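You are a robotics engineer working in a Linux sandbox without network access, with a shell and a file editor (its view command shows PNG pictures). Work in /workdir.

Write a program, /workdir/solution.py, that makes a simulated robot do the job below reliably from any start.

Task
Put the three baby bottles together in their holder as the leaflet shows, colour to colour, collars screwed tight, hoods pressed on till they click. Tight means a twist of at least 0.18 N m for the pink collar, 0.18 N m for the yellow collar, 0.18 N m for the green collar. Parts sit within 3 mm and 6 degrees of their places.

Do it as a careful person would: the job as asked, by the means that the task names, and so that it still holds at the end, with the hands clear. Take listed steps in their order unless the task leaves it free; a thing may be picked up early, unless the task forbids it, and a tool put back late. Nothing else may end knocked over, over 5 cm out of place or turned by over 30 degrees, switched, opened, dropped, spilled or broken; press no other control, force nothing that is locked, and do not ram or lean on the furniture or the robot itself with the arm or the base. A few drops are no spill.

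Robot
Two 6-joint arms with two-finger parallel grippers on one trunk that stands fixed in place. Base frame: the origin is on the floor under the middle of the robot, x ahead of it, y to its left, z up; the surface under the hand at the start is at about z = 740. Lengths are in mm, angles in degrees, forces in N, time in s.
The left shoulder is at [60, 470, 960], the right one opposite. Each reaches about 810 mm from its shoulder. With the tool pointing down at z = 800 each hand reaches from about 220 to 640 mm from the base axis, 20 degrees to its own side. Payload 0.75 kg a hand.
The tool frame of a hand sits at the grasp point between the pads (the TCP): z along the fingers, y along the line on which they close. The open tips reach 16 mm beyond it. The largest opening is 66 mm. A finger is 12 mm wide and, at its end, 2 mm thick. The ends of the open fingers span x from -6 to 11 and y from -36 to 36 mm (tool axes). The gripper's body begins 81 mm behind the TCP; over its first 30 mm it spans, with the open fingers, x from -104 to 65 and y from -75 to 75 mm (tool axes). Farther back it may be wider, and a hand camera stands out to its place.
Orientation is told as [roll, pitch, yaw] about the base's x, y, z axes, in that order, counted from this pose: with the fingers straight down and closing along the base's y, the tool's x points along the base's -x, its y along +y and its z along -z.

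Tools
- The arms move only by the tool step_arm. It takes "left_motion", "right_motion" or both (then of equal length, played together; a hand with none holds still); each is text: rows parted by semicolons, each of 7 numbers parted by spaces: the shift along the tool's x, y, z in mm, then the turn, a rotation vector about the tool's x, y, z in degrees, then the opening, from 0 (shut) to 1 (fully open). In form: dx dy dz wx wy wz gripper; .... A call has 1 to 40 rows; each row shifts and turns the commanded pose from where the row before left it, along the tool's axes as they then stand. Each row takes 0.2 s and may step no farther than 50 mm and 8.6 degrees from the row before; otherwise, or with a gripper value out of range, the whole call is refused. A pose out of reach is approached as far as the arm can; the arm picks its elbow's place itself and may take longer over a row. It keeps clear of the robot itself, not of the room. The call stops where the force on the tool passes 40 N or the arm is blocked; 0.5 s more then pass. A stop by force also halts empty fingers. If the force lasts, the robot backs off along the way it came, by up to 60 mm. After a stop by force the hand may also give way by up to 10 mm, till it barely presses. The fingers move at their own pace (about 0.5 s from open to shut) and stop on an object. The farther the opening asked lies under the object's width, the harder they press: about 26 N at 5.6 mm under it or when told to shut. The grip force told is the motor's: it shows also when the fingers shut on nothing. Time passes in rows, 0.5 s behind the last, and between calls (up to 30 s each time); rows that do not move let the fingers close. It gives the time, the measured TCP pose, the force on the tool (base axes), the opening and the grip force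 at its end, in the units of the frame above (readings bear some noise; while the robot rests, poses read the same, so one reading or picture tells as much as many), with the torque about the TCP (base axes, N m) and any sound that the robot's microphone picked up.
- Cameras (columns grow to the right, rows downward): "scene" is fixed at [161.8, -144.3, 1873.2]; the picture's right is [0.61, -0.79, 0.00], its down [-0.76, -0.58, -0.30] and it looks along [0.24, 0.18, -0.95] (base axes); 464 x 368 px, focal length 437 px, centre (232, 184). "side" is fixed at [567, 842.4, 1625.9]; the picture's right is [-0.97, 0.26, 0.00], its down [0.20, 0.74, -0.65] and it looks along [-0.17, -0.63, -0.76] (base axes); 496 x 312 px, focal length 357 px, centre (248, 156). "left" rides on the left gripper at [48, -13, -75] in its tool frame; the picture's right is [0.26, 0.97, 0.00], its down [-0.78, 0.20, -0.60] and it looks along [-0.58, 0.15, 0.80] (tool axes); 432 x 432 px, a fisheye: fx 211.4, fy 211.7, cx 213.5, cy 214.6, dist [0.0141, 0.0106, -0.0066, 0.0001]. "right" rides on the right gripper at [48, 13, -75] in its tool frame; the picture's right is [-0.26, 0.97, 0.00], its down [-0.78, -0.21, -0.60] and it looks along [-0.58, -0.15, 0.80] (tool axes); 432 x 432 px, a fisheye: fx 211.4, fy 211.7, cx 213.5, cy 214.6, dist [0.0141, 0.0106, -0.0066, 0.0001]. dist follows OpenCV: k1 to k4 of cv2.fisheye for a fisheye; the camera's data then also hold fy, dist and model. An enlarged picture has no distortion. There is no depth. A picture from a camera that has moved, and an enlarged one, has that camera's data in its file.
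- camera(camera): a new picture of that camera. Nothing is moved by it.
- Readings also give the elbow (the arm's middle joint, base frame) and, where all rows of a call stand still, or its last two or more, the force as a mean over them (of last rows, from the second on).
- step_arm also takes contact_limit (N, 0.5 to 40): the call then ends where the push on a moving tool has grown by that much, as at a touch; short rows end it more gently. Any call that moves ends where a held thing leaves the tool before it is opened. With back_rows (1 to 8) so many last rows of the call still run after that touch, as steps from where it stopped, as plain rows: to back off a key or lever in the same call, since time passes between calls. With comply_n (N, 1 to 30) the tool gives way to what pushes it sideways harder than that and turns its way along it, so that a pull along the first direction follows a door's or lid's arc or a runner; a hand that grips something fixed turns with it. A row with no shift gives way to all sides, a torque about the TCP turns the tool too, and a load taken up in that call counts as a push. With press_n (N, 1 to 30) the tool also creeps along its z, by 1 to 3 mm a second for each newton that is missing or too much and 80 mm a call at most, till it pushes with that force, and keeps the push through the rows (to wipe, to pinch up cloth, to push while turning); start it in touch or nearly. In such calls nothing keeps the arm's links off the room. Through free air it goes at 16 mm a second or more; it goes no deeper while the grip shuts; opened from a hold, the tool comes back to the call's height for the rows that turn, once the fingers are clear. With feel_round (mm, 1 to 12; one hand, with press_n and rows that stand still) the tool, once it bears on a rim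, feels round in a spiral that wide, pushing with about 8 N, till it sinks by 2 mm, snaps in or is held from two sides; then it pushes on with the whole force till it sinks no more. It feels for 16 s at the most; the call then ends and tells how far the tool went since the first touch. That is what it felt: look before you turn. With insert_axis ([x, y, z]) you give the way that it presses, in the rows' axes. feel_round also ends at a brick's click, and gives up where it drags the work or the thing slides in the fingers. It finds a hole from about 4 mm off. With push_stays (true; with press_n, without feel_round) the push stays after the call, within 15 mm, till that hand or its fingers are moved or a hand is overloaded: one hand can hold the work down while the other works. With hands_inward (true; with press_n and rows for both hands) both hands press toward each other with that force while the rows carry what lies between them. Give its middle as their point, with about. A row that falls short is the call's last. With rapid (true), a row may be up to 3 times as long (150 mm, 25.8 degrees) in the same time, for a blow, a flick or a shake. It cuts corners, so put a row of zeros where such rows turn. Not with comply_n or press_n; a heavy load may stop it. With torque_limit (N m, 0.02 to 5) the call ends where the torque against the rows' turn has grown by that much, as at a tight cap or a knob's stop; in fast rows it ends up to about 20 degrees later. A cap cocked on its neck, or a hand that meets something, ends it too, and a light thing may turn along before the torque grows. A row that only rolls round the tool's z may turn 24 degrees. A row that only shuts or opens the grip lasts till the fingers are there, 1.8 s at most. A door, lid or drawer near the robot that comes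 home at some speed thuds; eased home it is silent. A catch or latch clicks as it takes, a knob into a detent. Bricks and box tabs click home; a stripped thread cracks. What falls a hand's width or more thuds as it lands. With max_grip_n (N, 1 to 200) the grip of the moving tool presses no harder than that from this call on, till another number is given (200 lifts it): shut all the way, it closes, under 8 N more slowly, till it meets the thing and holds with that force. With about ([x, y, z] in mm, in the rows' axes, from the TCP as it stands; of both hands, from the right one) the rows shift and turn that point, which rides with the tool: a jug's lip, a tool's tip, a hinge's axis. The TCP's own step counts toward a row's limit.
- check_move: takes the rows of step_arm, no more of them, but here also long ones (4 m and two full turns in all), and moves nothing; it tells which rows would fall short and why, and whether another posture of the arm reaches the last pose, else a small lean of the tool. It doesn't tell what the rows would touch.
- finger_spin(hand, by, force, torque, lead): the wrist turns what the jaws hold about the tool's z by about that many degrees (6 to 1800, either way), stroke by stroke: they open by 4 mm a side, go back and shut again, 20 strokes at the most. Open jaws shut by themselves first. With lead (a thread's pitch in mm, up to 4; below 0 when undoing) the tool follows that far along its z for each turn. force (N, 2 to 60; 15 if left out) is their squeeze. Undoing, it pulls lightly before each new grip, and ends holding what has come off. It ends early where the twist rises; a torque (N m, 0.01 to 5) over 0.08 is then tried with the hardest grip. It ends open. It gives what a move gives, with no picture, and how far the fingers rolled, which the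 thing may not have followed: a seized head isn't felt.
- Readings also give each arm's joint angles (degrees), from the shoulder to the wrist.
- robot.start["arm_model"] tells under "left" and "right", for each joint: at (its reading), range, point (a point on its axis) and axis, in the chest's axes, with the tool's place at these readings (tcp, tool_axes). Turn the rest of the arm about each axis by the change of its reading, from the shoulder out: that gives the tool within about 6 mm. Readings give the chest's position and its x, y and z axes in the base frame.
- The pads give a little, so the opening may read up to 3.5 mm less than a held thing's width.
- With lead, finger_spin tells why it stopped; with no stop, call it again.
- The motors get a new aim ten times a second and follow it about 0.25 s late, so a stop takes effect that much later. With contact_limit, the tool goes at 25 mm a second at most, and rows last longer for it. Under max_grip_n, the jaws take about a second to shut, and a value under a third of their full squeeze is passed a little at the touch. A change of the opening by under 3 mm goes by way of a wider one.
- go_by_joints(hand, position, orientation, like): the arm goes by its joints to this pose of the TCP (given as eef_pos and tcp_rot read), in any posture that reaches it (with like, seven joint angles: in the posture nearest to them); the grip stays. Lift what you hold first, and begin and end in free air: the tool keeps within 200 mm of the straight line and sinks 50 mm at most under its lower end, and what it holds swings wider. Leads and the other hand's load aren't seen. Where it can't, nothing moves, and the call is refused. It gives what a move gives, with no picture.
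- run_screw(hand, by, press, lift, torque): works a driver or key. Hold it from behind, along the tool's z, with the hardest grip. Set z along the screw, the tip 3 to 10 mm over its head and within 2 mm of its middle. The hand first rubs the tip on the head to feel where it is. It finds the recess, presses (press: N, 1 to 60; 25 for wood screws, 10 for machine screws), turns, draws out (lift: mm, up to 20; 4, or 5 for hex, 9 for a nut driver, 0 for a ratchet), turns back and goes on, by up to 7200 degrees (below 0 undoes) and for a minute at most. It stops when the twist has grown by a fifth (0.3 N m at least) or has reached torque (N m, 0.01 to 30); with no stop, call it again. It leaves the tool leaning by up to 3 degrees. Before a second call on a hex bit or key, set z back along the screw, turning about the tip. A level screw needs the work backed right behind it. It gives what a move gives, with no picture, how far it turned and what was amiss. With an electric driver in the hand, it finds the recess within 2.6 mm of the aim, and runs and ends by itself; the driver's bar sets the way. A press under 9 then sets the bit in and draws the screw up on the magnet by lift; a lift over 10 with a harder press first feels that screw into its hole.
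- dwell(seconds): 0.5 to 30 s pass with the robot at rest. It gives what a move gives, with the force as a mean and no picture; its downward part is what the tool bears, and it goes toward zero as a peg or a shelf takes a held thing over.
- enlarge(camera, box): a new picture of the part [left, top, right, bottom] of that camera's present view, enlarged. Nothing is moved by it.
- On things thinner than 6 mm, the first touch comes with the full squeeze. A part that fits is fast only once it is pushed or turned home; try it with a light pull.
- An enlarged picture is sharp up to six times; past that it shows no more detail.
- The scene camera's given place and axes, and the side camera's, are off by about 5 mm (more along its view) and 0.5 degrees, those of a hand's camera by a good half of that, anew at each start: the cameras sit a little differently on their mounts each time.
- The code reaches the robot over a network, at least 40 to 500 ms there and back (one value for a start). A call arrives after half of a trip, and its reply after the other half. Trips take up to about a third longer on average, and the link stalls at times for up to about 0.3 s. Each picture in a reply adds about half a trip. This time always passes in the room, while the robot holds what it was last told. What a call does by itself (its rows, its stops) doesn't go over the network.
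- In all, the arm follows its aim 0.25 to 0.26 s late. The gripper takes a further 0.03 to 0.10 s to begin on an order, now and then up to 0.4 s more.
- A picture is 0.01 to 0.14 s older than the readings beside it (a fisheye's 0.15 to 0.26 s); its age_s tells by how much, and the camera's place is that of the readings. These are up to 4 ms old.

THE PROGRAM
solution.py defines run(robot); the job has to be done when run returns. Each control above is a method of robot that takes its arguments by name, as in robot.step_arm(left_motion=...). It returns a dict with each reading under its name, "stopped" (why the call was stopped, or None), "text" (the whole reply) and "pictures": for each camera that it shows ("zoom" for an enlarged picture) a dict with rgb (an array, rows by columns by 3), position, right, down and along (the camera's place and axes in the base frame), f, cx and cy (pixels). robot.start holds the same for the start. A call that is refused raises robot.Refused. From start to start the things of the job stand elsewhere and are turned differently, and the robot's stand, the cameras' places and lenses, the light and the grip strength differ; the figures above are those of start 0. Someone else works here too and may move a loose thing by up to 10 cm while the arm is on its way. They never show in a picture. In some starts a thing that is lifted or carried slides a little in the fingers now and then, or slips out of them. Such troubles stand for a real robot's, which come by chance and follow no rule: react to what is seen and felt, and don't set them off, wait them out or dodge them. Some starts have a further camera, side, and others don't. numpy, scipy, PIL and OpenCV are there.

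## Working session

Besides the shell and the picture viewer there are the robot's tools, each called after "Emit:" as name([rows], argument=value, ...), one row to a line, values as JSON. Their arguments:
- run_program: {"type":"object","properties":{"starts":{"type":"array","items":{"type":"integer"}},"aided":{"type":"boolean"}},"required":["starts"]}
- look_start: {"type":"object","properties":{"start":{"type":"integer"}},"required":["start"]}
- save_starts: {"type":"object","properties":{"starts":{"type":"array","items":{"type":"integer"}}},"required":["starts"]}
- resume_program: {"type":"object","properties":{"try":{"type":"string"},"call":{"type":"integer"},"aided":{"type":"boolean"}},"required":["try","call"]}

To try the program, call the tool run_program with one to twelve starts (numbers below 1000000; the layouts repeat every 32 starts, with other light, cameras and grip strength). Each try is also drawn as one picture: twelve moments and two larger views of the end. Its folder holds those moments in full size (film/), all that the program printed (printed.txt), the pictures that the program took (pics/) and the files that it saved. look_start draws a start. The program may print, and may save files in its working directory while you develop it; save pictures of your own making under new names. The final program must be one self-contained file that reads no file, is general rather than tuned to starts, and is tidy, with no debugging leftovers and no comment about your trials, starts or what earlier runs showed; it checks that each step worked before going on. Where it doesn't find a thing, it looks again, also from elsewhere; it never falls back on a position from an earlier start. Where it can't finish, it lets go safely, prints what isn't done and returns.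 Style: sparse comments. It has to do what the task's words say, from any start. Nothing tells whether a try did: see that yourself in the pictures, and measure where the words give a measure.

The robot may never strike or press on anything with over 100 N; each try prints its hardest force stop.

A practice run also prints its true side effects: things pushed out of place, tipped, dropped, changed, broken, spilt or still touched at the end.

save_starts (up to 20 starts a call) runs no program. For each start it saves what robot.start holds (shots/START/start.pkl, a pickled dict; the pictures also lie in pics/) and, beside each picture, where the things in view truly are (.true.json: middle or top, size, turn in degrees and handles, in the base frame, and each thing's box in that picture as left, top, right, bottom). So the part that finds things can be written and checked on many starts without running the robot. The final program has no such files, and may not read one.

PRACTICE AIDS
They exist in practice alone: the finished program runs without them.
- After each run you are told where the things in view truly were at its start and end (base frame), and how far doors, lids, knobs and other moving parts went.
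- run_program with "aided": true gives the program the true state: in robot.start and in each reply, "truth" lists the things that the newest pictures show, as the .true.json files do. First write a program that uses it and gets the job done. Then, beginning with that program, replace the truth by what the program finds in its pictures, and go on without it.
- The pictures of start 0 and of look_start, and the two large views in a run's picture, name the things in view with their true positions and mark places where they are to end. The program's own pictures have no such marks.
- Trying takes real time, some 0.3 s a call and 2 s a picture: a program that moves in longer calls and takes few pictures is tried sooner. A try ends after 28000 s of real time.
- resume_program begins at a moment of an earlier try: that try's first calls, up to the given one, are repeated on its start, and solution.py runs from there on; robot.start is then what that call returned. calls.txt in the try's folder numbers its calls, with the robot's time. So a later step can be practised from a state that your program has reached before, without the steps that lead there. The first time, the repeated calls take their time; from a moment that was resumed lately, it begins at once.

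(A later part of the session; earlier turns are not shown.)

```bash
cd /workdir && cat src/a_geo.py src/b_view.py
```

```text
"""Assemble three baby bottles in their holder: bottles, vent tubes, teats, collars, hoods."""
import itertools
from collections import namedtuple
from contextlib import suppress

import cv2
import numpy as np
from scipy import ndimage
from scipy.linalg import block_diag
from scipy.spatial.transform import Rotation

TABLE = 740.0
UP = np.array([0.0, 0.0, 1.0])
DOWN = np.diag([-1.0, 1.0, -1.0])
COLOURS = ('pink', 'yellow', 'green')
ORDER = ('bottle', 'vent', 'teat', 'collar', 'hood')

# Where a part is gripped: height over its foot, radius there, and how far the fingertips reach past that point.
Grip = namedtuple('Grip', 'height radius depth')
GRIPS = {'bottle': Grip(97, 20, 7), 'vent': Grip(60, 19.4, 3.5), 'teat': Grip(10.5, 13.6, 4),
         'collar': Grip(10.5, 27, 6), 'hood': Grip(18, 26.5, 9)}
# Where it goes: its foot over the table, how far above that it enters and is clear, and the push that seats it.
Seat = namedtuple('Seat', 'height entry clear push')
SEATS = {'bottle': Seat(12, 26, 26, 5), 'vent': Seat(60, 14, 56, 4), 'teat': Seat(124, 5, 8, 3),
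         'collar': Seat(111, 15.5, 51, 6), 'hood': Seat(122.5, 7.5, 40, 17)}


# ---------------------------------------------------------------- geometry

def unit(v):
    return v / (np.linalg.norm(v, axis=-1, keepdims=True) + 1e-12)


def norm(v):
    return np.linalg.norm(v, axis=-1)


def ramp(x, lo, hi):
    return np.clip((x - lo) / (hi - lo), 0, 1)


def turn(v):
    """Rotation matrix of a rotation vector in degrees."""
    return Rotation.from_rotvec(np.radians(v).reshape(-1, 3)).as_matrix().reshape(*np.shape(v), 3)


def turn_of(R):
    return np.degrees(Rotation.from_matrix(R).as_rotvec())


def rot_y(a):
    return turn(np.multiply.outer(a, [0.0, 1.0, 0.0]))


def rot_z(a):
    return turn(np.multiply.outer(a, UP))


def angle(a, b):
    return np.degrees(np.arccos(np.clip(np.sum(a * b, -1), -1, 1)))


def align(a, b):
    """The shortest rotation that takes direction a to direction b."""
    axis = np.cross(a, b)
    if norm(axis) < 1e-6:
        axis = np.cross(a, [0.6, 0.8, 0.0])
    return turn(unit(axis) * angle(a, b))


def heading(a):
    a = np.radians(a)
    return np.stack([np.cos(a), np.sin(a), 0 * a], -1)


def bearing(v):
    return np.degrees(np.arctan2(v[..., 1], v[..., 0]))


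def eased(count):
    """Shares of a way, one a row, that start and end gently."""
    return (1 - np.cos(np.pi * np.arange(1, count + 1) / count))[:, None] / 2


class Shape:
    """A solid of revolution; the profile (r, z) runs from the axis outward, up and back."""

    def __init__(self, profile):
        self.profile = p = np.array(profile, float)
        self.sides = np.roll(p, -1, 0) - p
        self.normals = unit(self.sides[:, ::-1] * [1, -1])
        self.radius, self.height = p.max(0)
        self.span = np.hypot(self.radius, self.height / 2)
        mask = np.zeros((int(self.height * 4) + 9, int(self.radius * 4) + 9), np.uint8)
        corners = np.where(p[:, :1] == 0, p - [2, 0], p) + [0, 1]
        cv2.fillPoly(mask, [np.round(corners * 64).astype(np.int32)], 1, shift=4)
        self.mask = cv2.erode(mask, np.ones((3, 3), np.uint8)) > 0
        self.skin = np.vstack([heading(np.linspace(0, 360, int(3 * r) + 2)) * r + UP * z for a, side in zip(p, self.sides)
                               for r, z in np.linspace(a, a + side, int(norm(side) / 2) + 2)])

    def contains(self, P):
        i = np.clip((P[..., 2] + 1) * 4 + 0.5, 0, self.mask.shape[0] - 1).astype(int)
        j = np.clip(np.hypot(P[..., 0], P[..., 1]) * 4 + 0.5, 0, self.mask.shape[1] - 1).astype(int)
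        return self.mask[i, j]

    def outline(self, eye, step):
        """Rows of point, tangent and outward normal along the contours seen from eye."""
        rho, facing = np.hypot(eye[0], eye[1]) + 1e-6, np.arctan2(eye[1], eye[0])
        rows = []
        for (r, z), side, before, n in zip(self.profile, self.sides, np.roll(self.normals, 1, 0), self.normals):
            if r > 0 and before[0] * n[1] > before[1] * n[0]:
                a = np.linspace(0, 2 * np.pi, max(12, int(2 * np.pi * r / step)), endpoint=False)
                sight = np.c_[rho * np.cos(a) - r, np.full(len(a), eye[2] - z)]
                a = a[(sight @ before) * (sight @ n) < 0] + facing
                c, s, one, m = np.cos(a), np.sin(a), np.ones(len(a)), before + n
                rows.append(np.c_[r * c, r * s, z * one, -s, c, 0 * one, m[0] * c, m[0] * s, m[1] * one])
            count = int(norm(side) / step + 0.5)
            if n[0] > 0.05 and count:
                limb = (n[0] * r - n[1] * (eye[2] - z)) / (n[0] * rho)
                q = [r, z] + side * ((np.arange(count) + 0.5) / count)[:, None]
                for a in facing + np.arccos(limb) * np.array([1, -1]) if abs(limb) < 1 else ():
                    plane = np.array([[np.cos(a), np.sin(a), 0], UP])
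                    rows.append(np.c_[q @ plane, np.tile(np.r_[side @ plane, n @ plane], (count, 1))])
        return np.vstack(rows)


SHAPES = {
    'ring': Shape([(0, 12), (33, 12), (33, 36.5), (32, 37.8), (29, 37.8), (27.8, 36.2), (27.8, 13), (0, 13)]),
    'plate': Shape([(0, 0), (24, 0), (24, 12), (0, 12)]),
    'bottle': Shape([(0, 0), (25, 0), (27, 2), (27, 75), (25.5, 81), (20.5, 87), (20, 92), (20, 99),
                     (19.3, 104), (17, 104), (17, 88), (0, 88)]),
    'vent': Shape([(0, 0), (4.4, 0), (4.4, 39), (14.5, 48), (14.5, 54), (19.4, 54), (19.4, 63), (9, 63),
                   (9, 68), (0, 68)]),
    'teat': Shape([(0, 0), (19.5, 0), (19.5, 2.5), (13.5, 2.5), (13.7, 11), (11.9, 17), (7.9, 21), (5.3, 25),
                   (5.2, 29), (5.7, 33.3), (4.2, 36.8), (0, 38.2)]),
    'collar': Shape([(22, 0), (26.8, 0), (27, 14.5), (25, 17.5), (23, 17.5), (23, 23.5), (21.8, 24.8),
                     (14.6, 24.8), (14.6, 22.5), (22, 22.5)]),
    'hood': Shape([(0, 0), (26.5, 0), (26.5, 28), (24.3, 38.6), (19.2, 45.3), (13.9, 47.4), (8, 48.7), (0, 49)]),
}
RING_PITCH = 88.0


class Solid:
    """A shape with a colour at a pose; p is the middle of its foot."""
    shunned = ()

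    def __init__(self, kind, colour, p, R=None):
        self.kind, self.colour, self.shape = kind, colour, SHAPES[kind]
        self.p = np.array(p, float)
        self.R = np.eye(3) if R is None else R

    @property
    def axis(self):
        return self.R[:, 2]

    @property
    def middle(self):
        return self.p + self.axis * self.shape.height / 2

    @property
    def tint(self):
        return {'bottle': 'white', 'vent': 'blue', 'teat': 'amber'}.get(self.kind, self.colour)

    def at(self, p, R=None):
        return Solid(self.kind, self.colour, p, self.R if R is None else R)

    @property
    def lean(self):
        return angle(self.axis, UP)

    def skin(self, every=1):
        return self.p + self.shape.skin[::every] @ self.R.T

    def hides(self, X, eye):
        span = self.shape.span
        sight = unit(eye - X)
        t = np.sum((self.middle - X) * sight, 1)
        near = (norm(X + t[:, None] * sight - self.middle) < span) & (t > -span)
        if near.any():
            ts = np.maximum(t[near, None] + np.linspace(-span, span, int(span * 1.5)), 1.5)
            near[near] = self.shape.contains((X[near, None] + ts[..., None] * sight[near, None] - self.p) @ self.R).any(1)
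        return near


# ---------------------------------------------------------------- pictures

def likeness(c, tint):
    """How much RGB values (0 to 1) look like a tint, from 0 to 1."""
    R, G, B = c[..., 0], c[..., 1], c[..., 2]
    S = R + G + B + 0.06
    if tint == 'white':
        return ramp(np.ptp(c, axis=-1) / S, 0.23, 0.14) * ramp(S, 0.5, 0.9)
    if tint == 'wood':
        return ramp((R - B) / S, 0.12, 0.2)
    S = S * (1 - 0.5 * ramp(c.max(-1), 0.85, 1.0))  # colours fade where they are overexposed
    if tint == 'green':
        return ramp((G - np.maximum(R, B)) / S, 0.0, 0.06)
    if tint == 'blue':
        return ramp((B - R) / S, 0.13, 0.22)
    if tint == 'pink':
        return ramp((R - G) / S, 0.06, 0.12) * ramp((B - G) / (np.abs(R - G) + 0.02), -0.22, 0.03)
    if tint == 'yellow':
        return ramp((G - B) / S, 0.14, 0.21) * ramp((R - G) / S, -0.06, 0.0)
    if tint == 'amber':
        return ramp((G - B) / S, 0.12, 0.18) * ramp((R - G) / S, 0.02, 0.07) * ramp(R, 0.15, 0.35)
    return ramp(c.max(-1), 0.3, 0.18) * ramp(np.ptp(c, axis=-1), 0.09, 0.05)


class View:
    """A picture with its camera, pinhole or fisheye."""

    def __init__(self, picture):
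        self.rgb = picture['rgb'].astype(np.float32) / 255
        self.p = np.array(picture['position'], float)
        u, _, vt = np.linalg.svd(np.array([picture['right'], picture['down'], picture['along']], float).T)
        self.R = u @ vt
        self.dist = picture.get('dist')
        self.f = np.array([picture['f'], picture.get('fy', picture['f'])])
        self.c = np.array([picture['cx'], picture['cy']]) - (0.5 if self.dist is None else 0.0)
        self.placed, self.support = False, {}
        self.blind = np.zeros(self.rgb.shape[:2], np.uint8)
        if self.dist is not None:
            self.blind[:] = 1
            cv2.circle(self.blind, (int(self.c[0]), int(self.c[1])), int(self.f[0] * 1.08), 0, -1)

    def project(self, X):
        c = (X - self.p) @ self.R
        if self.dist is None:
            return c[..., :2] / np.maximum(c[..., 2:], 1e-3) * self.f + self.c
        r = norm(c[..., :2])[..., None] + 1e-9
        t = np.minimum(np.arctan2(r, c[..., 2:]), 1.6)
        return c[..., :2] / r * t * np.polyval([*self.dist[::-1], 1], t * t) * self.f + self.c

    def sees(self, uv):
        h, w = self.blind.shape
        u, v = np.clip(uv[..., 0], 0, w - 1).astype(int), np.clip(uv[..., 1], 0, h - 1).astype(int)
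        return (u > 2) & (v > 2) & (u < w - 4) & (v < h - 4) & (self.blind[v, u] == 0)

    def pixel_size(self, X):
        return norm(X - self.p) / self.f[0]

    def contour(self, rows):
        """Pixels and outward picture normals of outline rows."""
        X = rows[:, :3]
        uv = self.project(X)
        n = unit(self.project(X + 0.1 * unit(rows[:, 3:6])) - uv)[:, ::-1] * [1, -1]
        outward = self.project(X + 0.1 * unit(rows[:, 6:])) - uv
        return X, uv, n * np.sign(np.sum(n * outward, 1))[:, None]

    def outline(self, solid, others):
        step = max(1.2, 2.5 * self.pixel_size(solid.middle))
        rows = solid.shape.outline((self.p - solid.p) @ solid.R, step)
        rows = (rows.reshape(-1, 3) @ solid.R.T).reshape(-1, 9) + np.r_[solid.p, np.zeros(6)]
        rows = rows[self.sees(self.project(rows[:, :3]))]
        sight = unit(solid.middle - self.p)
        for other in [solid] + [o for o in others if o is not solid]:
            offset = other.middle - self.p
            if len(rows) and norm(np.cross(offset, sight)) < solid.shape.span * 1.6 + other.shape.span:
                rows = rows[~other.hides(rows[:, :3], self.p)]
        return self.contour(rows)

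    def is_smooth(self, solid):
        """Whether the solid shows so large and plain that the first edge from inside is its outline."""
        return solid.kind == 'hood' and solid.lean < 45 and self.pixel_size(solid.middle) < 0.75

    def edges(self, X, uv, n, tint, reach, smooth=False):
        """For each contour point: pixels to the nearest fitting edge, its strength, and pixels per mm."""
        s = np.arange(-reach - 2, reach + 2.01, 0.5)
        line = (uv[:, None] + s[None, :, None] * n[:, None]).astype(np.float32)
        c = np.clip(cv2.remap(self.rgb, line[..., 0], line[..., 1], cv2.INTER_CUBIC), 0, 1)
        s, inner, outer = s[4:-4], c[:, :-8], c[:, 8:]
        step = norm(c[:, 6:-2] - c[:, 2:-6])
        contrast = step / (0.15 + (inner + outer).mean(2))
        score = np.minimum(contrast, 0.5 + 0.1 * contrast) * np.exp(-0.5 * (s / reach) ** 2)
        if smooth:
            passed = np.pad(np.cumsum(np.maximum(contrast - 0.1, 0), 1), ((0, 0), (8, 0)))[:, :-8]
            score *= (0.05 + np.maximum(likeness(inner, tint), ramp(inner.min(2), 0.6, 0.75))) * np.exp(-passed / 0.5)
        else:
            glare = ramp(outer.sum(2) / (inner.sum(2) + 0.01), 0.9, 0.6) if tint == 'white' else 0
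            score *= (0.05 + likeness(inner, tint)) * (1.15 - likeness(outer, tint) * (1 - glare))
        peak = (step[:, 1:-1] >= step[:, :-2]) & (step[:, 1:-1] > step[:, 2:])
        score = score[:, 1:-1] * peak
        k, i = np.arange(len(uv)), score.argmax(1)
        a, b, c = step[k, i], step[k, i + 1], step[k, i + 2]
        offset = s[i + 1] + 0.5 * np.clip(0.5 * (a - c) / (a - 2 * b + c - 1e-9), -0.5, 0.5)
        slope = np.stack([np.sum((self.project(X + 0.05 * e) - uv) * n, 1) / 0.05 for e in np.eye(3)], 1)
        return offset, ramp(score[k, i], 0.02, 0.15), slope


def robust_step(J, offset, weight, information, pull, reach):
    """One Gauss-Newton step that discounts stray edges; gives the step, the information and the misfits."""
    x = np.zeros(J.shape[1])
    for scale in (reach, reach / 2, reach / 4):
        misfit = offset - J @ x
        w = weight / (1 + (misfit / max(scale, 0.8)) ** 2) ** 2
        H = J.T @ (J * w[:, None]) + information
        x = np.linalg.solve(H, J.T @ (w * offset) + pull)
    return x, H, offset - J @ x


def point_weight(count):
    """Errors along one outline are alike, so many points count for no more than a few dozen."""
    return min(1.0, 40 / count) / 0.4 ** 2


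def fit(views, solid, others, shift, tilt=0.0, reaches=(8, 5, 3, 2, 2), pivot=None, frame=np.eye(3)):
    """Move a copy of solid onto its edges, about as far as shift (mm) and tilt (degrees) allow in frame's axes.

    Gives the copy and the share of its outline that lies on edges.
    """
    solid = solid.at(solid.p)
    pivot = solid.shape.height / 2 if pivot is None else pivot
    information = block_diag(*(frame / (np.ones(3) * sigma + 1e-3) ** 2 @ frame.T for sigma in (shift, tilt)), 10.0)
    total, count = np.zeros(7), None
    for reach in reaches:
        centre = solid.p + solid.axis * pivot
        found = []
        for view in views:
            X, uv, n = view.outline(solid, others)
            if len(X) > 5:
                offset, strength, slope = view.edges(X, uv, n, solid.tint, reach, view.is_smooth(solid))
                found.append(np.c_[slope, np.radians(np.cross(X - centre, slope)), np.ones(len(X)), offset, strength])
        if not found:
            return solid, 0.0
        J, offset, strength = np.split(np.vstack(found), [7, 8], axis=1)
        offset, strength, count = offset[:, 0], strength[:, 0], count or len(J)
        x, _, misfit = robust_step(J, offset, strength * point_weight(len(J)), information, -information @ total, reach)
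        total[:6] += x[:6]
        solid.R = turn(x[3:6]) @ solid.R
        solid.p = centre + x[:3] - solid.axis * pivot
    return solid, np.sum(strength * (np.abs(misfit) < 1.2)) / max(count, len(J))


class Filter:
    """One Gaussian estimate of all calibrations and of the parts' places."""

    def __init__(self):
        self.x, self.P = np.zeros(0), np.zeros((0, 0))

    def add(self, value, sigma):
        index = len(self.x) + np.arange(len(sigma))
        self.x = np.r_[self.x, np.zeros(len(sigma))]
        self.P = np.pad(self.P, (0, len(sigma)))
        self.reset(index, value, sigma)
        return index

    def reset(self, index, value, sigma):
        self.x[index] = value
        self.P[index, :] = self.P[:, index] = 0
        self.P[index, index] = np.square(sigma)

    def loosen(self, index, ways):
        """Admit unknown motion of the entries; each row of ways is one way of moving."""
        self.P[np.ix_(index, index)] += ways.T @ ways
```

```bash
cd /workdir && cat src/f_job.py
```

```text
# ---------------------------------------------------------------- the job

PARKED = {'left': np.array([85, -45, 135, 0, 85, 0.0]), 'right': np.array([-15, -45, 135, 0, 85, 0.0])}
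OUTLOOKS = {'left': (((400, 200), 0, 0), ((380, 60), 15, 70), ((440, 380), 10, -70), ((380, 500), 0, 0)),
            'right': (((420, -150), 10, -70), ((360, -20), 15, 60), ((380, -200), 0, 0))}
THREAD_TURN, THREAD_PITCH, COLLAR_DROP = 546.0, 4.0, 6.0
TIGHT = 0.22


class Job:
    def __init__(self, robot):
        self.world = World(robot)
        self.out, self.tight, self.unsure, self.target = set(self.world.arms), set(), [], None

    # getting about

    def park(self, arm):
        if arm in self.out:
            arm.move(route(arm, *arm.pose_at(PARKED[arm.side]), self.world.ground()))
            self.out.remove(arm)

    def travel(self, arm, p, R):
        for other in self.world.arms:
            if other is not arm:
                self.park(other)
        self.out.add(arm)
        arm.move(route(arm, p, R, self.world.ground()), rest=1)

    def withdraw(self, arm, height):
        """Straight up as far as the arm's reach allows, then leaning."""
        p, R = arm.pose()
        steps = np.arange(height, 0, -3)
        straight = steps[np.argmax(arm.margin(p + UP * steps[:, None], R) > 0.5)]
        path = arm.line(p + UP * straight, R, 12)
        if straight < height:
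            path += arm.line(*raised(arm, p, R, p[2] + height), 12, (p + UP * straight, R))
        arm.move(path, rest=1)

    def look_at(self, point, tried):
        """Look at a point from a side that isn't among the tried headings."""
        R = tool(TILTS[:6, None], HEADINGS)
        p = point + UP * 95 - heading(HEADINGS) * 60
        seen = sum((20 * ramp(angle(heading(HEADINGS), heading(way)), 80, 0) for way in tried), 0)
        ground = self.world.ground()
        crowd = ground.cost(p[:, None] + hand_points(OPEN) @ np.swapaxes(R, -1, -2))
        cost = np.array([strain(arm, p, R) + seen + crowd for arm in self.world.arms])
        side, tilt, way = np.unravel_index(cost.argmin(), cost.shape)
        tried.append(HEADINGS[way])
        arm = self.world.arms[side]
        self.travel(arm, p[way], R[tilt, way])
        return arm, self.world.look(arm)

    # finding the parts

    def look_round(self, arm, shift=0.0):
        for (x, y), tilt, yaw in OUTLOOKS[arm.side]:
            p = np.array([x, y + shift, 950.0])
            self.travel(arm, p, tool(tilt, bearing(p - arm.shoulder)) @ rot_z(-yaw))
            yield self.world.look(arm)

    def survey(self, needed):
        """Find the needed parts: from above, then with the hand cameras, which this also calibrates."""
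        world = self.world
        for attempt in range(3):
            for arm in world.arms:
                self.park(arm)
            above = world.look_from_above()
            for arm in world.arms[::-1]:
                if arm.doubt() > 0.6 or any(part.state == 'lost' for part in needed):
                    for view in self.look_round(arm, (0, 40, -40)[attempt]):
                        if view.placed and attempt:
                            world.follow_holder(view, arm)
                            world.search(view, arm, fallen=True, least=0.3)
            world.observe(above, world.scene)
            world.clutter.add(above, world.standing(), world.plate())
            if all(arm.doubt() < 0.6 for arm in world.arms) and all(part.state != 'lost' for part in needed):
                return

    def examine(self, part):
        """See from close by how a part rests."""
        arm, view = self.look_at(part.middle, [])
        if view.placed:
            part.state = 'lost'
            self.world.search(view, arm, fallen=True, least=0.3)
        part.examined = True

    def tell_bottles_apart(self):
        """Give each loose bottle the colour of its band; gives the pairs of bottle and stack."""
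        bottles = [part for part in self.world.having('loose') if part.kind == 'bottle']
        free = [i for i, stack in enumerate(self.world.stacks) if len(stack) == 1]
        tried = {bottle: [] for bottle in bottles}
        for _ in range(3 * len(bottles)):
            bottle = min(bottles, key=lambda part: np.diff(np.sort(part.votes))[-1] + 0.2 * len(tried[part]))
            if np.diff(np.sort(bottle.votes))[-1] > 0.5 or bottle.state != 'loose':
                break
            self.look_at(bottle.p + bottle.axis * 80, tried[bottle])
        order = max(itertools.permutations(free, len(bottles)),
                    key=lambda order: sum(bottle.votes[i] for bottle, i in zip(bottles, order)))
        return [(bottle, self.world.stacks[i]) for bottle, i in zip(bottles, order)]

    # taking and putting

    def confirm(self, arm, part):
        """Look at a part that is about to be gripped."""
        world = self.world
        view = world.look(arm)
        solid, support = fit([view], part, world.standing(), 5, 6 * (part.lean > 2), (14, 10, 7, 5, 3, 2, 2))
        note('confirm %.2f %.2f' % (view.support.get(part, 0), support), solid.p - part.p, round(solid.lean))  #DBG
        if support > max(0.45, view.support.get(part, 0) + (0.1 if part.lean < 2 else -0.05)):
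            part.put(solid, [1, 1, 1], 'fitted' if part.state == 'fitted' else 'loose')
        elif view.support.get(part, 0) < 0.4:
            part.state = 'lost' if part.state == 'loose' else part.state
            raise Trouble("the %s isn't where it was" % part)

    def take(self, arm, part, tilt):
        world, kind = self.world, part.kind
        turns, cost = grasps(arm, part, world.ground(column(world, part)), 15)
        way, planned, above = cost[tilt].argmin(), part.at(part.p), approach_height(part)
        note('TAKE', part, part.p, round(part.lean), arm.side, 'tilt', TILTS[tilt], 'way', HEADINGS[way], 'cost %.1f' % cost[tilt, way])  #DBG

        def grasp():
            R = align(planned.axis, part.axis) @ turns[tilt, way]
            return grip_point(part) + part.axis * toe(kind, TILTS[tilt]) - R @ pad(kind), R

        p, R = grasp()
        arm.grip = 1.0
        self.travel(arm, *raised(arm, p, R, p[2] + above))
        self.confirm(arm, part)
        if norm(part.middle - planned.middle) > 15 or angle(part.axis, planned.axis) > 20:
            raise Changed('the %s has moved' % part)
        arm.grip = opening(kind) / OPEN
        part.shunned += (R,)
        self.descend(arm, *grasp(), above)
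        for _ in range(3):
            self.confirm(arm, part)
            arm.settle(*grasp(), pad(kind), 1.0)
            arm.set_grip(0)
            p, R = arm.pose()
            note('grip', arm.width, R.T @ (grasp()[0] - p), truth_near(part.p, 25))  #DBG
            if -5 < arm.width - 2 * GRIPS[kind].radius < 2:
                break
            arm.set_grip(opening(kind))
        else:
            raise Trouble('the grip on the %s is wrong' % part)
        arm.held, part.state, part.shunned = part, 'held', ()
        arm.set_hold(part.at(part.p + R[:, 1] * (R[:, 1] @ (p - grip_point(part)))))
        self.withdraw(arm, 15 + (self.rise_off(part) if part.p[2] > TABLE + 5 else 0))

    def rise_off(self, part):
        stacked = any(norm(stack[0].p[:2] - part.p[:2]) < 20 for stack in self.world.stacks)
        return SEATS[part.kind].clear if stacked else 0

    def descend(self, arm, p, R, height):
        """Come down onto a pose from over it, in stages so short that a touch stays light."""
        over = raised(arm, p, R, p[2] + height)
        path = arm.line(*over, 8) if norm(over[0] - arm.pose()[0]) > 1.5 else []
        for z in np.linspace(height, 0, int(height / 20) + 2)[1:]:
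            stage = raised(arm, p, R, p[2] + z) if z else (p, R)
            arm.move(path + arm.line(*stage, 9, over))
            path, over = [], stage
            if norm(arm.pose()[0] - stage[0]) > 7:
                raise Trouble('the %s hand is blocked' % arm.side)

    def put(self, arm, stack, spot):
        """Lower the held part onto its stack, or onto a spot on the table, and let go."""
        world, part = self.world, arm.held
        seat = Seat(0, 4, 8, 3) if spot else SEATS[part.kind]
        goal = (lambda: spot) if spot else (lambda: seated(part, stack))
        turns, cost = grasps(arm, goal(), world.ground([] if spot else stack), seat.clear + 6)
        tilt = tilt_in_hand(arm)
        turned = turns[tilt, cost[tilt].argmin()]
        note('PUT', part, goal().p, 'tilt', TILTS[tilt], 'way', HEADINGS[cost[tilt].argmin()], 'cost %.1f' % cost[tilt].min())  #DBG

        def pose(lift):
            R = align(turned @ arm.hold[1][:, 2], UP) @ turned
            return goal().p + UP * lift - R @ arm.hold[0], R

        def height():
            return arm.load().p[2] - goal().p[2]

        self.travel(arm, *pose(seat.clear + 6))
        view = world.look(arm)
        if not spot and max(view.support.get(below, 0) for below in stack) < 0.4:
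            raise Trouble("the %s isn't where it was" % stack[-1])
        if spot and any(not apart(spot, other) for other in world.standing()):
            raise Trouble('the place for the %s is taken' % part)
        if norm((pose(0)[0] - arm.pose()[0])[:2]) > 3:
            arm.move(arm.line(*pose(seat.clear + 6), 6))
        inward = -0.7 * heading(bearing(goal().p - arm.shoulder))
        arm.heard, miss = '', inward
        clicks = part.kind == 'hood' and not spot
        for attempt in range(8):
            p, R = pose(seat.entry + 3.5)
            arm.move(arm.line(p + miss, R, 8))
            if not spot:
                mouth = arm.hold[0] + arm.hold[1][:, 2] * 42 * (part.kind == 'vent')
                world.look(arm)
                p, R = pose(seat.entry + 3.5)
                arm.settle(p + miss, R, mouth, 1.5)
            for lift in (seat.entry - 6, 0) if seat.entry > 10 else (0,):
                p, R = pose(lift)
                arm.follow(arm.line(p + miss * (lift > 0 or seat.entry < 10), R, 3, arm.pose_at(arm.centre)), push=0)
                if height() > lift + 4 and part.kind in ('collar', 'hood', 'teat') and not spot:
                    note('blocked', arm.load().p - goal().p, arm.force, 'rad', round(bearing(-inward)))  #DBG
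                    t0 = arm.read(world.robot.step_arm(**{arm.side + '_motion': '0 0 0 0 0 0 0'}))['t']
                    arm.send([[0, 0, 0, 0, 0, 0, arm.grip]] * 3, press_n=max(seat.push, 6), feel_round=3, insert_axis=list(arm.forward(arm.q)[1].T @ -UP))
                    r = world.robot.step_arm(**{arm.side + '_motion': '0 0 0 0 0 0 0'}); arm.read(r); arm.push = None; arm.planned = arm.centre = arm.q
                    note('felt', arm.load().p - goal().p, arm.force, 'took %.1f' % (r['t'] - t0))  #DBG
                    world.look(arm)
                    note('truth', truth_near(goal().p, 25))  #DBG
                if height() > lift + 4:
                    break
            else:
                arm.press(seat.push)
                if clicks and not arm.clicked():
                    arm.press(seat.push + 7)
            note('down', arm.load().p - goal().p, arm.force, arm.heard)  #DBG
            if arm.clicked() if clicks else height() < 2.8:
                break
            miss = inward + 1.0 * heading(137.5 * attempt) * (attempt > 0)
            arm.ease_off()
            world.loosen(stack[1:] if stack else [], 1.0)
        else:
            raise Trouble('the %s would not go down' % part)
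        arm.ease_off()
        placed = arm.load()
        self.let_go(arm, opening(part.kind))
        if spot:
            part.put(Solid(part.kind, part.colour, np.r_[placed.p[:2], TABLE]), [1.5, 1.5, 0.7])
        else:
            part.put(goal(), [1.2, 1.2, 0.7], 'fitted')
            world.loosen(stack[1:], 1.0, 0.3)
            world.loosen([each[0] for each in world.stacks], 0.5, 0.1)
            stack.append(part)
            part.to_turn, part.failures = THREAD_TURN, 0
        self.withdraw(arm, approach_height(part))

    def let_go(self, arm, width=OPEN):
        arm.held = None
        arm.set_grip(width)

    def inspect(self, stack, arm=None):
        """See that the top part of a stack sits straight in its place; else count it as loose again."""
        world, part, tried = self.world, stack[-1], []
        others = [other for other in world.standing() if other is not part]
        views = [world.look(arm) if arm else self.look_at(part.middle + UP * 10, tried)[1]]
        while True:
            goal = seated(part, stack[:-1])
            goal.p -= UP * COLLAR_DROP * (part in self.tight)
            _, straight = fit(views, goal, others, [1, 1, 0.5], 0.5, (4, 3, 2, 2))
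            solid, support = fit(views, goal, others, [2, 2, 2], 1 if part.kind == 'hood' else 3, (12, 8, 5, 3, 2, 2))
            off = solid.middle - goal.middle
            note('inspect', part, '%.2f' % support, off, '%.1f' % solid.lean, '%.2f' % straight, truth_near(part.p, 25))  #DBG
            within = solid.lean < 4.5 and norm(off[:2]) < 3 and abs(off[2]) < 2.5
            if max(support, straight) > 0.45 and (within or straight > support - 0.02):
                return
            if len(views) == 3:
                break
            views.append(self.look_at(part.middle + UP * 10, tried)[1])
        if part in self.tight:
            part.failures += 1
            if part.failures > 2:
                return print("The %s holds the twist, but its seat can't be confirmed." % part)
            self.tight.remove(part)
        else:
            stack.pop().put(solid, [2, 2, 2], 'loose' if support > 0.45 else 'lost')
            self.unsure.append(stack)
        raise Trouble("the %s doesn't sit right" % part)

    # screwing

    def plan_stroke(self, stack, tips, span):
        """Arm, tilt and run of headings for turning the collar clockwise by up to span degrees."""
        ground, ways = self.world.ground(stack), np.arange(0, -720, -6)
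        R = tool(TILTS[:7, None], ways)
        p = tips - R @ [TIP_X, 0, TIP_Z]
        crowd = np.tile(ground.cost(p[:, :60, None] + hand_points(OPEN) @ np.swapaxes(R[:, :60], -1, -2)), 2)
        options = []
        for arm in self.world.arms:
            q = arm.joints_for(p, R)
            margin = np.minimum(arm.margin(p, R), arm.margin(p + UP * 12, R))
            fine = (margin > 2) & (crowd < 14) & (np.abs(q[..., 3]) < 60)
            cost = strain(arm, p, R) + crowd
            for tilt, first in zip(*np.nonzero(fine[:, :60])):
                steps = np.argmin(np.r_[fine[tilt, first:first + int(span / 6) + 2], False]) - 1
                if steps > 1:
                    worth = min(steps * 6, span) / (6 + cost[tilt, first:first + steps + 1].mean())
                    options.append((worth, arm, TILTS[tilt], ways[first], min(steps * 6, span)))
        if not options:
            raise Trouble('no hand can turn the %s' % stack[-1])
        return max(options, key=lambda option: option[0])[1:]

    def grip_collar(self, stack, over_foot, span):
        """Grip the collar with the fingertips that far over its foot; gives the arm and the degrees it can turn."""
        world, collar = self.world, stack[-1]
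        arm, tilt, way, span = self.plan_stroke(stack, collar.p + UP * over_foot, span)
        tip = np.array([TIP_X if tilt else 1.5, 0, TIP_Z])
        R = tool(tilt, way)
        note('STROKE', collar, collar.p, arm.side, 'tilt', tilt, 'way', way, 'span', span)  #DBG

        def pose():
            return collar.p + UP * (over_foot + 5 * np.sin(np.radians(tilt))) - R @ tip, R

        p0, R0 = arm.pose()
        if norm(p0 - pose()[0]) < 25 and arm.grip == 1 and self.is_clear(arm, pose()[0], R, stack):
            arm.move(self.round_about(arm, *pose(), tip), rest=1)
        else:
            arm.grip = 1.0
            self.travel(arm, *raised(arm, *pose(), TABLE + 185))
            self.confirm(arm, collar)
            self.descend(arm, *pose(), TABLE + 185 - pose()[0][2])
        self.confirm(arm, collar)
        arm.settle(*pose(), tip, 0.8)
        arm.set_grip(0)
        note('collar grip', arm.width, arm.pose()[0] - pose()[0], truth_near(collar.p, 25))  #DBG
        if not 41 < arm.width < 56:
            raise Trouble('the grip on the %s is wrong' % collar)
        return arm, span

    def round_about(self, arm, p, R, tip):
        """Joint positions that turn the open hand round the collar to a pose."""
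        p0, R0 = arm.pose()
        tilts = angle(R0[:, 2], -UP), angle(R[:, 2], -UP)
        ways = np.array([bearing(R0[:, 1]), bearing(R[:, 1])]) - 90
        rolls = arm.q[5], arm.joints_for(p, R)[5]
        ways[1] += 360 * np.round((ways[0] - (rolls[1] - rolls[0]) - ways[1]) / 360)
        s = eased(int(max(abs(ways[1] - ways[0]), 1.5 * abs(tilts[1] - tilts[0])) / 6) + 3)
        turns = tool(tilts[0] + s[:, 0] * (tilts[1] - tilts[0]), ways[0] + s[:, 0] * (ways[1] - ways[0]))
        return list(arm.joints_for((1 - s) * (p0 + R0 @ tip) + s * (p + R @ tip) - turns @ tip, turns))

    def is_clear(self, arm, p, R, stack):
        path = np.array(self.round_about(arm, p, R, np.array([TIP_X, 0, TIP_Z])))
        X = np.array([at + hand_points(OPEN) @ turned.T for at, turned in map(arm.pose_at, path)])
        return np.minimum(path - JOINT_LO, JOINT_HI - path).min() > 0.5 and self.world.ground(stack).cost(X).max() < 16

    def twist(self, arm, degrees, pace, torque, lead=0.0):
        """Turn the gripped collar about its own axis, pressing on; gives the degrees turned and the reason of a stop."""
        p, R = arm.pose()
        centre = p + R @ [TIP_X if angle(R[:, 2], -UP) > 3 else 1.5, 0, TIP_Z]
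        a = np.linspace(0, degrees, int(degrees / pace) + 2)[1:]
        path = arm.joints_for(centre + rot_z(-a) @ (p - centre) - UP * a[:, None] * lead / 360, rot_z(-a) @ R)
        stopped = arm.follow(path, push=arm.push, rest=3, torque_limit=torque)
        turned = (bearing(R[:, 1]) - bearing(arm.pose()[1][:, 1]) + 20) % 360 - 20
        note('twist', degrees, 'turned %.0f' % turned, 'F', arm.force, 'T', np.round(arm.torque * 100), arm.pose()[0] + arm.pose()[1] @ R.T @ (centre - p) - centre, stopped and stopped[:60])  #DBG
        return turned, stopped

    def unhand(self, arm, stack, turned):
        collar = stack[-1]
        arm.ease_off()
        arm.set_grip(OPEN)
        collar.p = np.r_[collar.p[:2], max(collar.p[2] - turned * THREAD_PITCH / 360, TABLE + SEATS['collar'].height - COLLAR_DROP)]
        self.world.loosen(stack[1:], 1.0, 0.2)
        self.world.loosen([each[0] for each in self.world.stacks], 0.5, 0.1)

    def bear_down(self, arm, load):
        """Push on the gripped collar until the force reads about that load; False where that was stopped."""
        push = 10.0
        for _ in range(4):
            if arm.press(push, 3):
                return False
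            note('pressed', arm.push, arm.force, arm.width)  #DBG
            if arm.force[2] > load - 2 or push > 34:
                break
            push += min(0.8 * (load - arm.force[2]), 10)
        return True

    def screw(self, stack):
        """Run the collar down and tighten it, pressing so that the bottle can't spin in its ring."""
        collar, load = stack[-1], 28.0
        while collar.to_turn > 35:
            arm, span = self.grip_collar(stack, 5, min(collar.to_turn - 10, 290))
            arm.press(11)
            turned, stopped = self.twist(arm, span, 8, 0.15, THREAD_PITCH)
            self.unhand(arm, stack, turned)
            collar.to_turn -= max(turned, 120 if stopped else 25)
        for _ in range(14):
            arm, span = self.grip_collar(stack, 18.5, 70)
            total, stopped = 0.0, None
            for _ in range(2):
                if not self.bear_down(arm, load):
                    stopped = 'force'
                    break
                turned, stopped = self.twist(arm, max(span - total, 25), 2.5, TIGHT)
                total += turned
                if 'torque' not in str(stopped):
                    break
            self.unhand(arm, stack, total)
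            if 'torque' in str(stopped):
                self.tight.add(collar)
                self.withdraw(arm, 42)
                return self.inspect(stack, arm)
            load = np.clip(load + (-1.5 if stopped else 2), 22, 35)
        raise Trouble('the %s would not get tight' % collar)

    # the order of work

    def pairs(self, kind):
        """The loose parts of a kind with the stacks that they go on."""
        if kind == 'bottle':
            return self.tell_bottles_apart()
        parts = [part for part in self.world.having('loose') if part.kind == kind]
        stacks = [stack for stack in self.world.stacks if len(stack) == ORDER.index(kind) + 1]
        return [(part, stack) for part in parts for stack in stacks if part.colour in (None, stack[0].colour)]

    def choose(self, kind, planner):
        """The next part, its stack and its move."""
        pairs = self.pairs(kind)
        if not pairs:
            raise Trouble('found no %s' % kind)
        cost = {(part, stack[0]): min(planner.direct(part, stack).cost, planner.taking(part).min() + 20) for part, stack in pairs}
        count = min(len({key[k] for key in cost}) for k in (0, 1))
        chosen = min((some for some in itertools.combinations(cost, count) if all(len(set(keys)) == count for keys in zip(*some))),
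                     key=lambda some: sum(map(cost.get, some)))
        part, stack = min((pair for pair in pairs if (pair[0], pair[1][0]) in chosen), key=lambda pair: planner.taking(pair[0]).min())
        return part, stack, planner.next_move(part, stack)

    def clear_away(self, parts, planner):
        """Bring one of the parts to a free place, if that can be done."""
        for part in parts:
            move = planner.aside(part)
            if move.cost < IMPOSSIBLE:
                self.target = None
                self.take(move.arm, part, move.tilt)
                self.deliver(move.arm, move.spot)
                return True
        return False

    def deliver(self, arm, spot):
        self.put(arm, self.target, spot)
        if not spot:
            self.inspect(self.target, arm)

    def step(self):
        """Do the next thing that the leaflet asks for; gives False when all is done."""
        world = self.world
        while self.unsure:
            stack = self.unsure.pop()
            if len(stack) > 1:
                self.inspect(stack)
        for stack in world.stacks:
            if len(stack) == 5 and stack[-1] not in self.tight:
                self.screw(stack)
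                return True
        done = min(len(stack) for stack in world.stacks) - 1
        if done == len(ORDER):
            return False
        kind = ORDER[done]
        needed = [part for part in world.having('lost') if part.kind in ('ring', kind)]
        if needed:
            self.survey(needed)
        for part in world.having('loose'):
            if part.kind == kind and not part.examined:
                self.examine(part)
                return True
        planner = Planner(world)
        if kind == 'bottle' and self.clear_away(planner.shut_in_later(), planner):
            return True
        part, self.target, move = self.choose(kind, planner)
        if self.clear_away(planner.in_the_way(part), planner):
            return True
        if move.cost > IMPOSSIBLE:
            part.examined = False
            raise Trouble('no hand can bring the %s to its place' % part)
        self.take(move.arm, part, move.tilt)
        self.deliver(move.arm, move.spot)
        return True

    def free_hands(self):
        for arm in self.out:
            arm.ease_off()
            if not arm.held:
                self.let_go(arm, max(arm.width + 14, 50))
            self.withdraw(arm, 60)

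    def set_aside(self, arm):
        key = self.world.arms.index(arm), tilt_in_hand(arm)
        spots = sorted(Planner(self.world).spots(arm.held), key=lambda option: option[1][key])
        if not spots or spots[0][1][key] > IMPOSSIBLE:
            raise Trouble('there is no place for the %s' % arm.held)
        self.put(arm, None, spots[0][0])

    def recover(self, trouble):
        """After a step has failed: get clear, see how things stand, and deal with what a hand still holds."""
        world = self.world
        self.free_hands()
        holding = [arm for arm in world.arms if arm.held]
        if holding or isinstance(trouble, Dropped):
            for arm in world.arms:
                self.park(arm)
            world.look_from_above()
        if isinstance(trouble, Dropped):
            self.unsure = list(world.stacks)
        for arm in holding:
            part, key = arm.held, (world.arms.index(arm), tilt_in_hand(arm))
            part.failures += 1
            if self.target and part.failures % 2 and Planner(world).putting(part, self.target)[key] < 20:
                self.deliver(arm, None)
            else:
                self.unsure += [self.target] if self.target else []
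                self.set_aside(arm)

    def work(self):
        trouble, patience = None, 20
        for count in range(120):
            try:
                if not count:
                    self.survey(self.world.parts)
                if trouble:
                    self.recover(trouble)
                trouble = None
                if not self.step():
                    return
            except Changed as change:
                print('Planning anew: %s.' % change)
                note('CHANGED', change)  #DBG
            except Trouble as error:
                print('Trying again: %s.' % error)
                note('TROUBLE', error)  #DBG
                trouble, patience = error, patience - 1
                if not patience:
                    return

    def missing(self):
        for stack in self.world.stacks:
            if len(stack) == 5 and stack[-1] not in self.tight:
                yield 'tightening the %s' % stack[-1]
            yield from ('fitting the %s %s' % (stack[0].colour, kind) for kind in ORDER[len(stack) - 1:])

    def run(self):
        refusals = Trouble, self.world.robot.Refused
        try:
            self.work()
        except refusals as error:
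            print('Stopping: %s' % error)
        missing = list(self.missing())
        if missing:
            with suppress(*refusals):
                self.free_hands()
        for arm in self.world.arms:
            if arm.held:
                with suppress(*refusals):
                    self.set_aside(arm)
            with suppress(*refusals):
                self.park(arm)
        print('Not done: %s.' % ', '.join(missing) if missing else 'All three bottles are assembled.')
```

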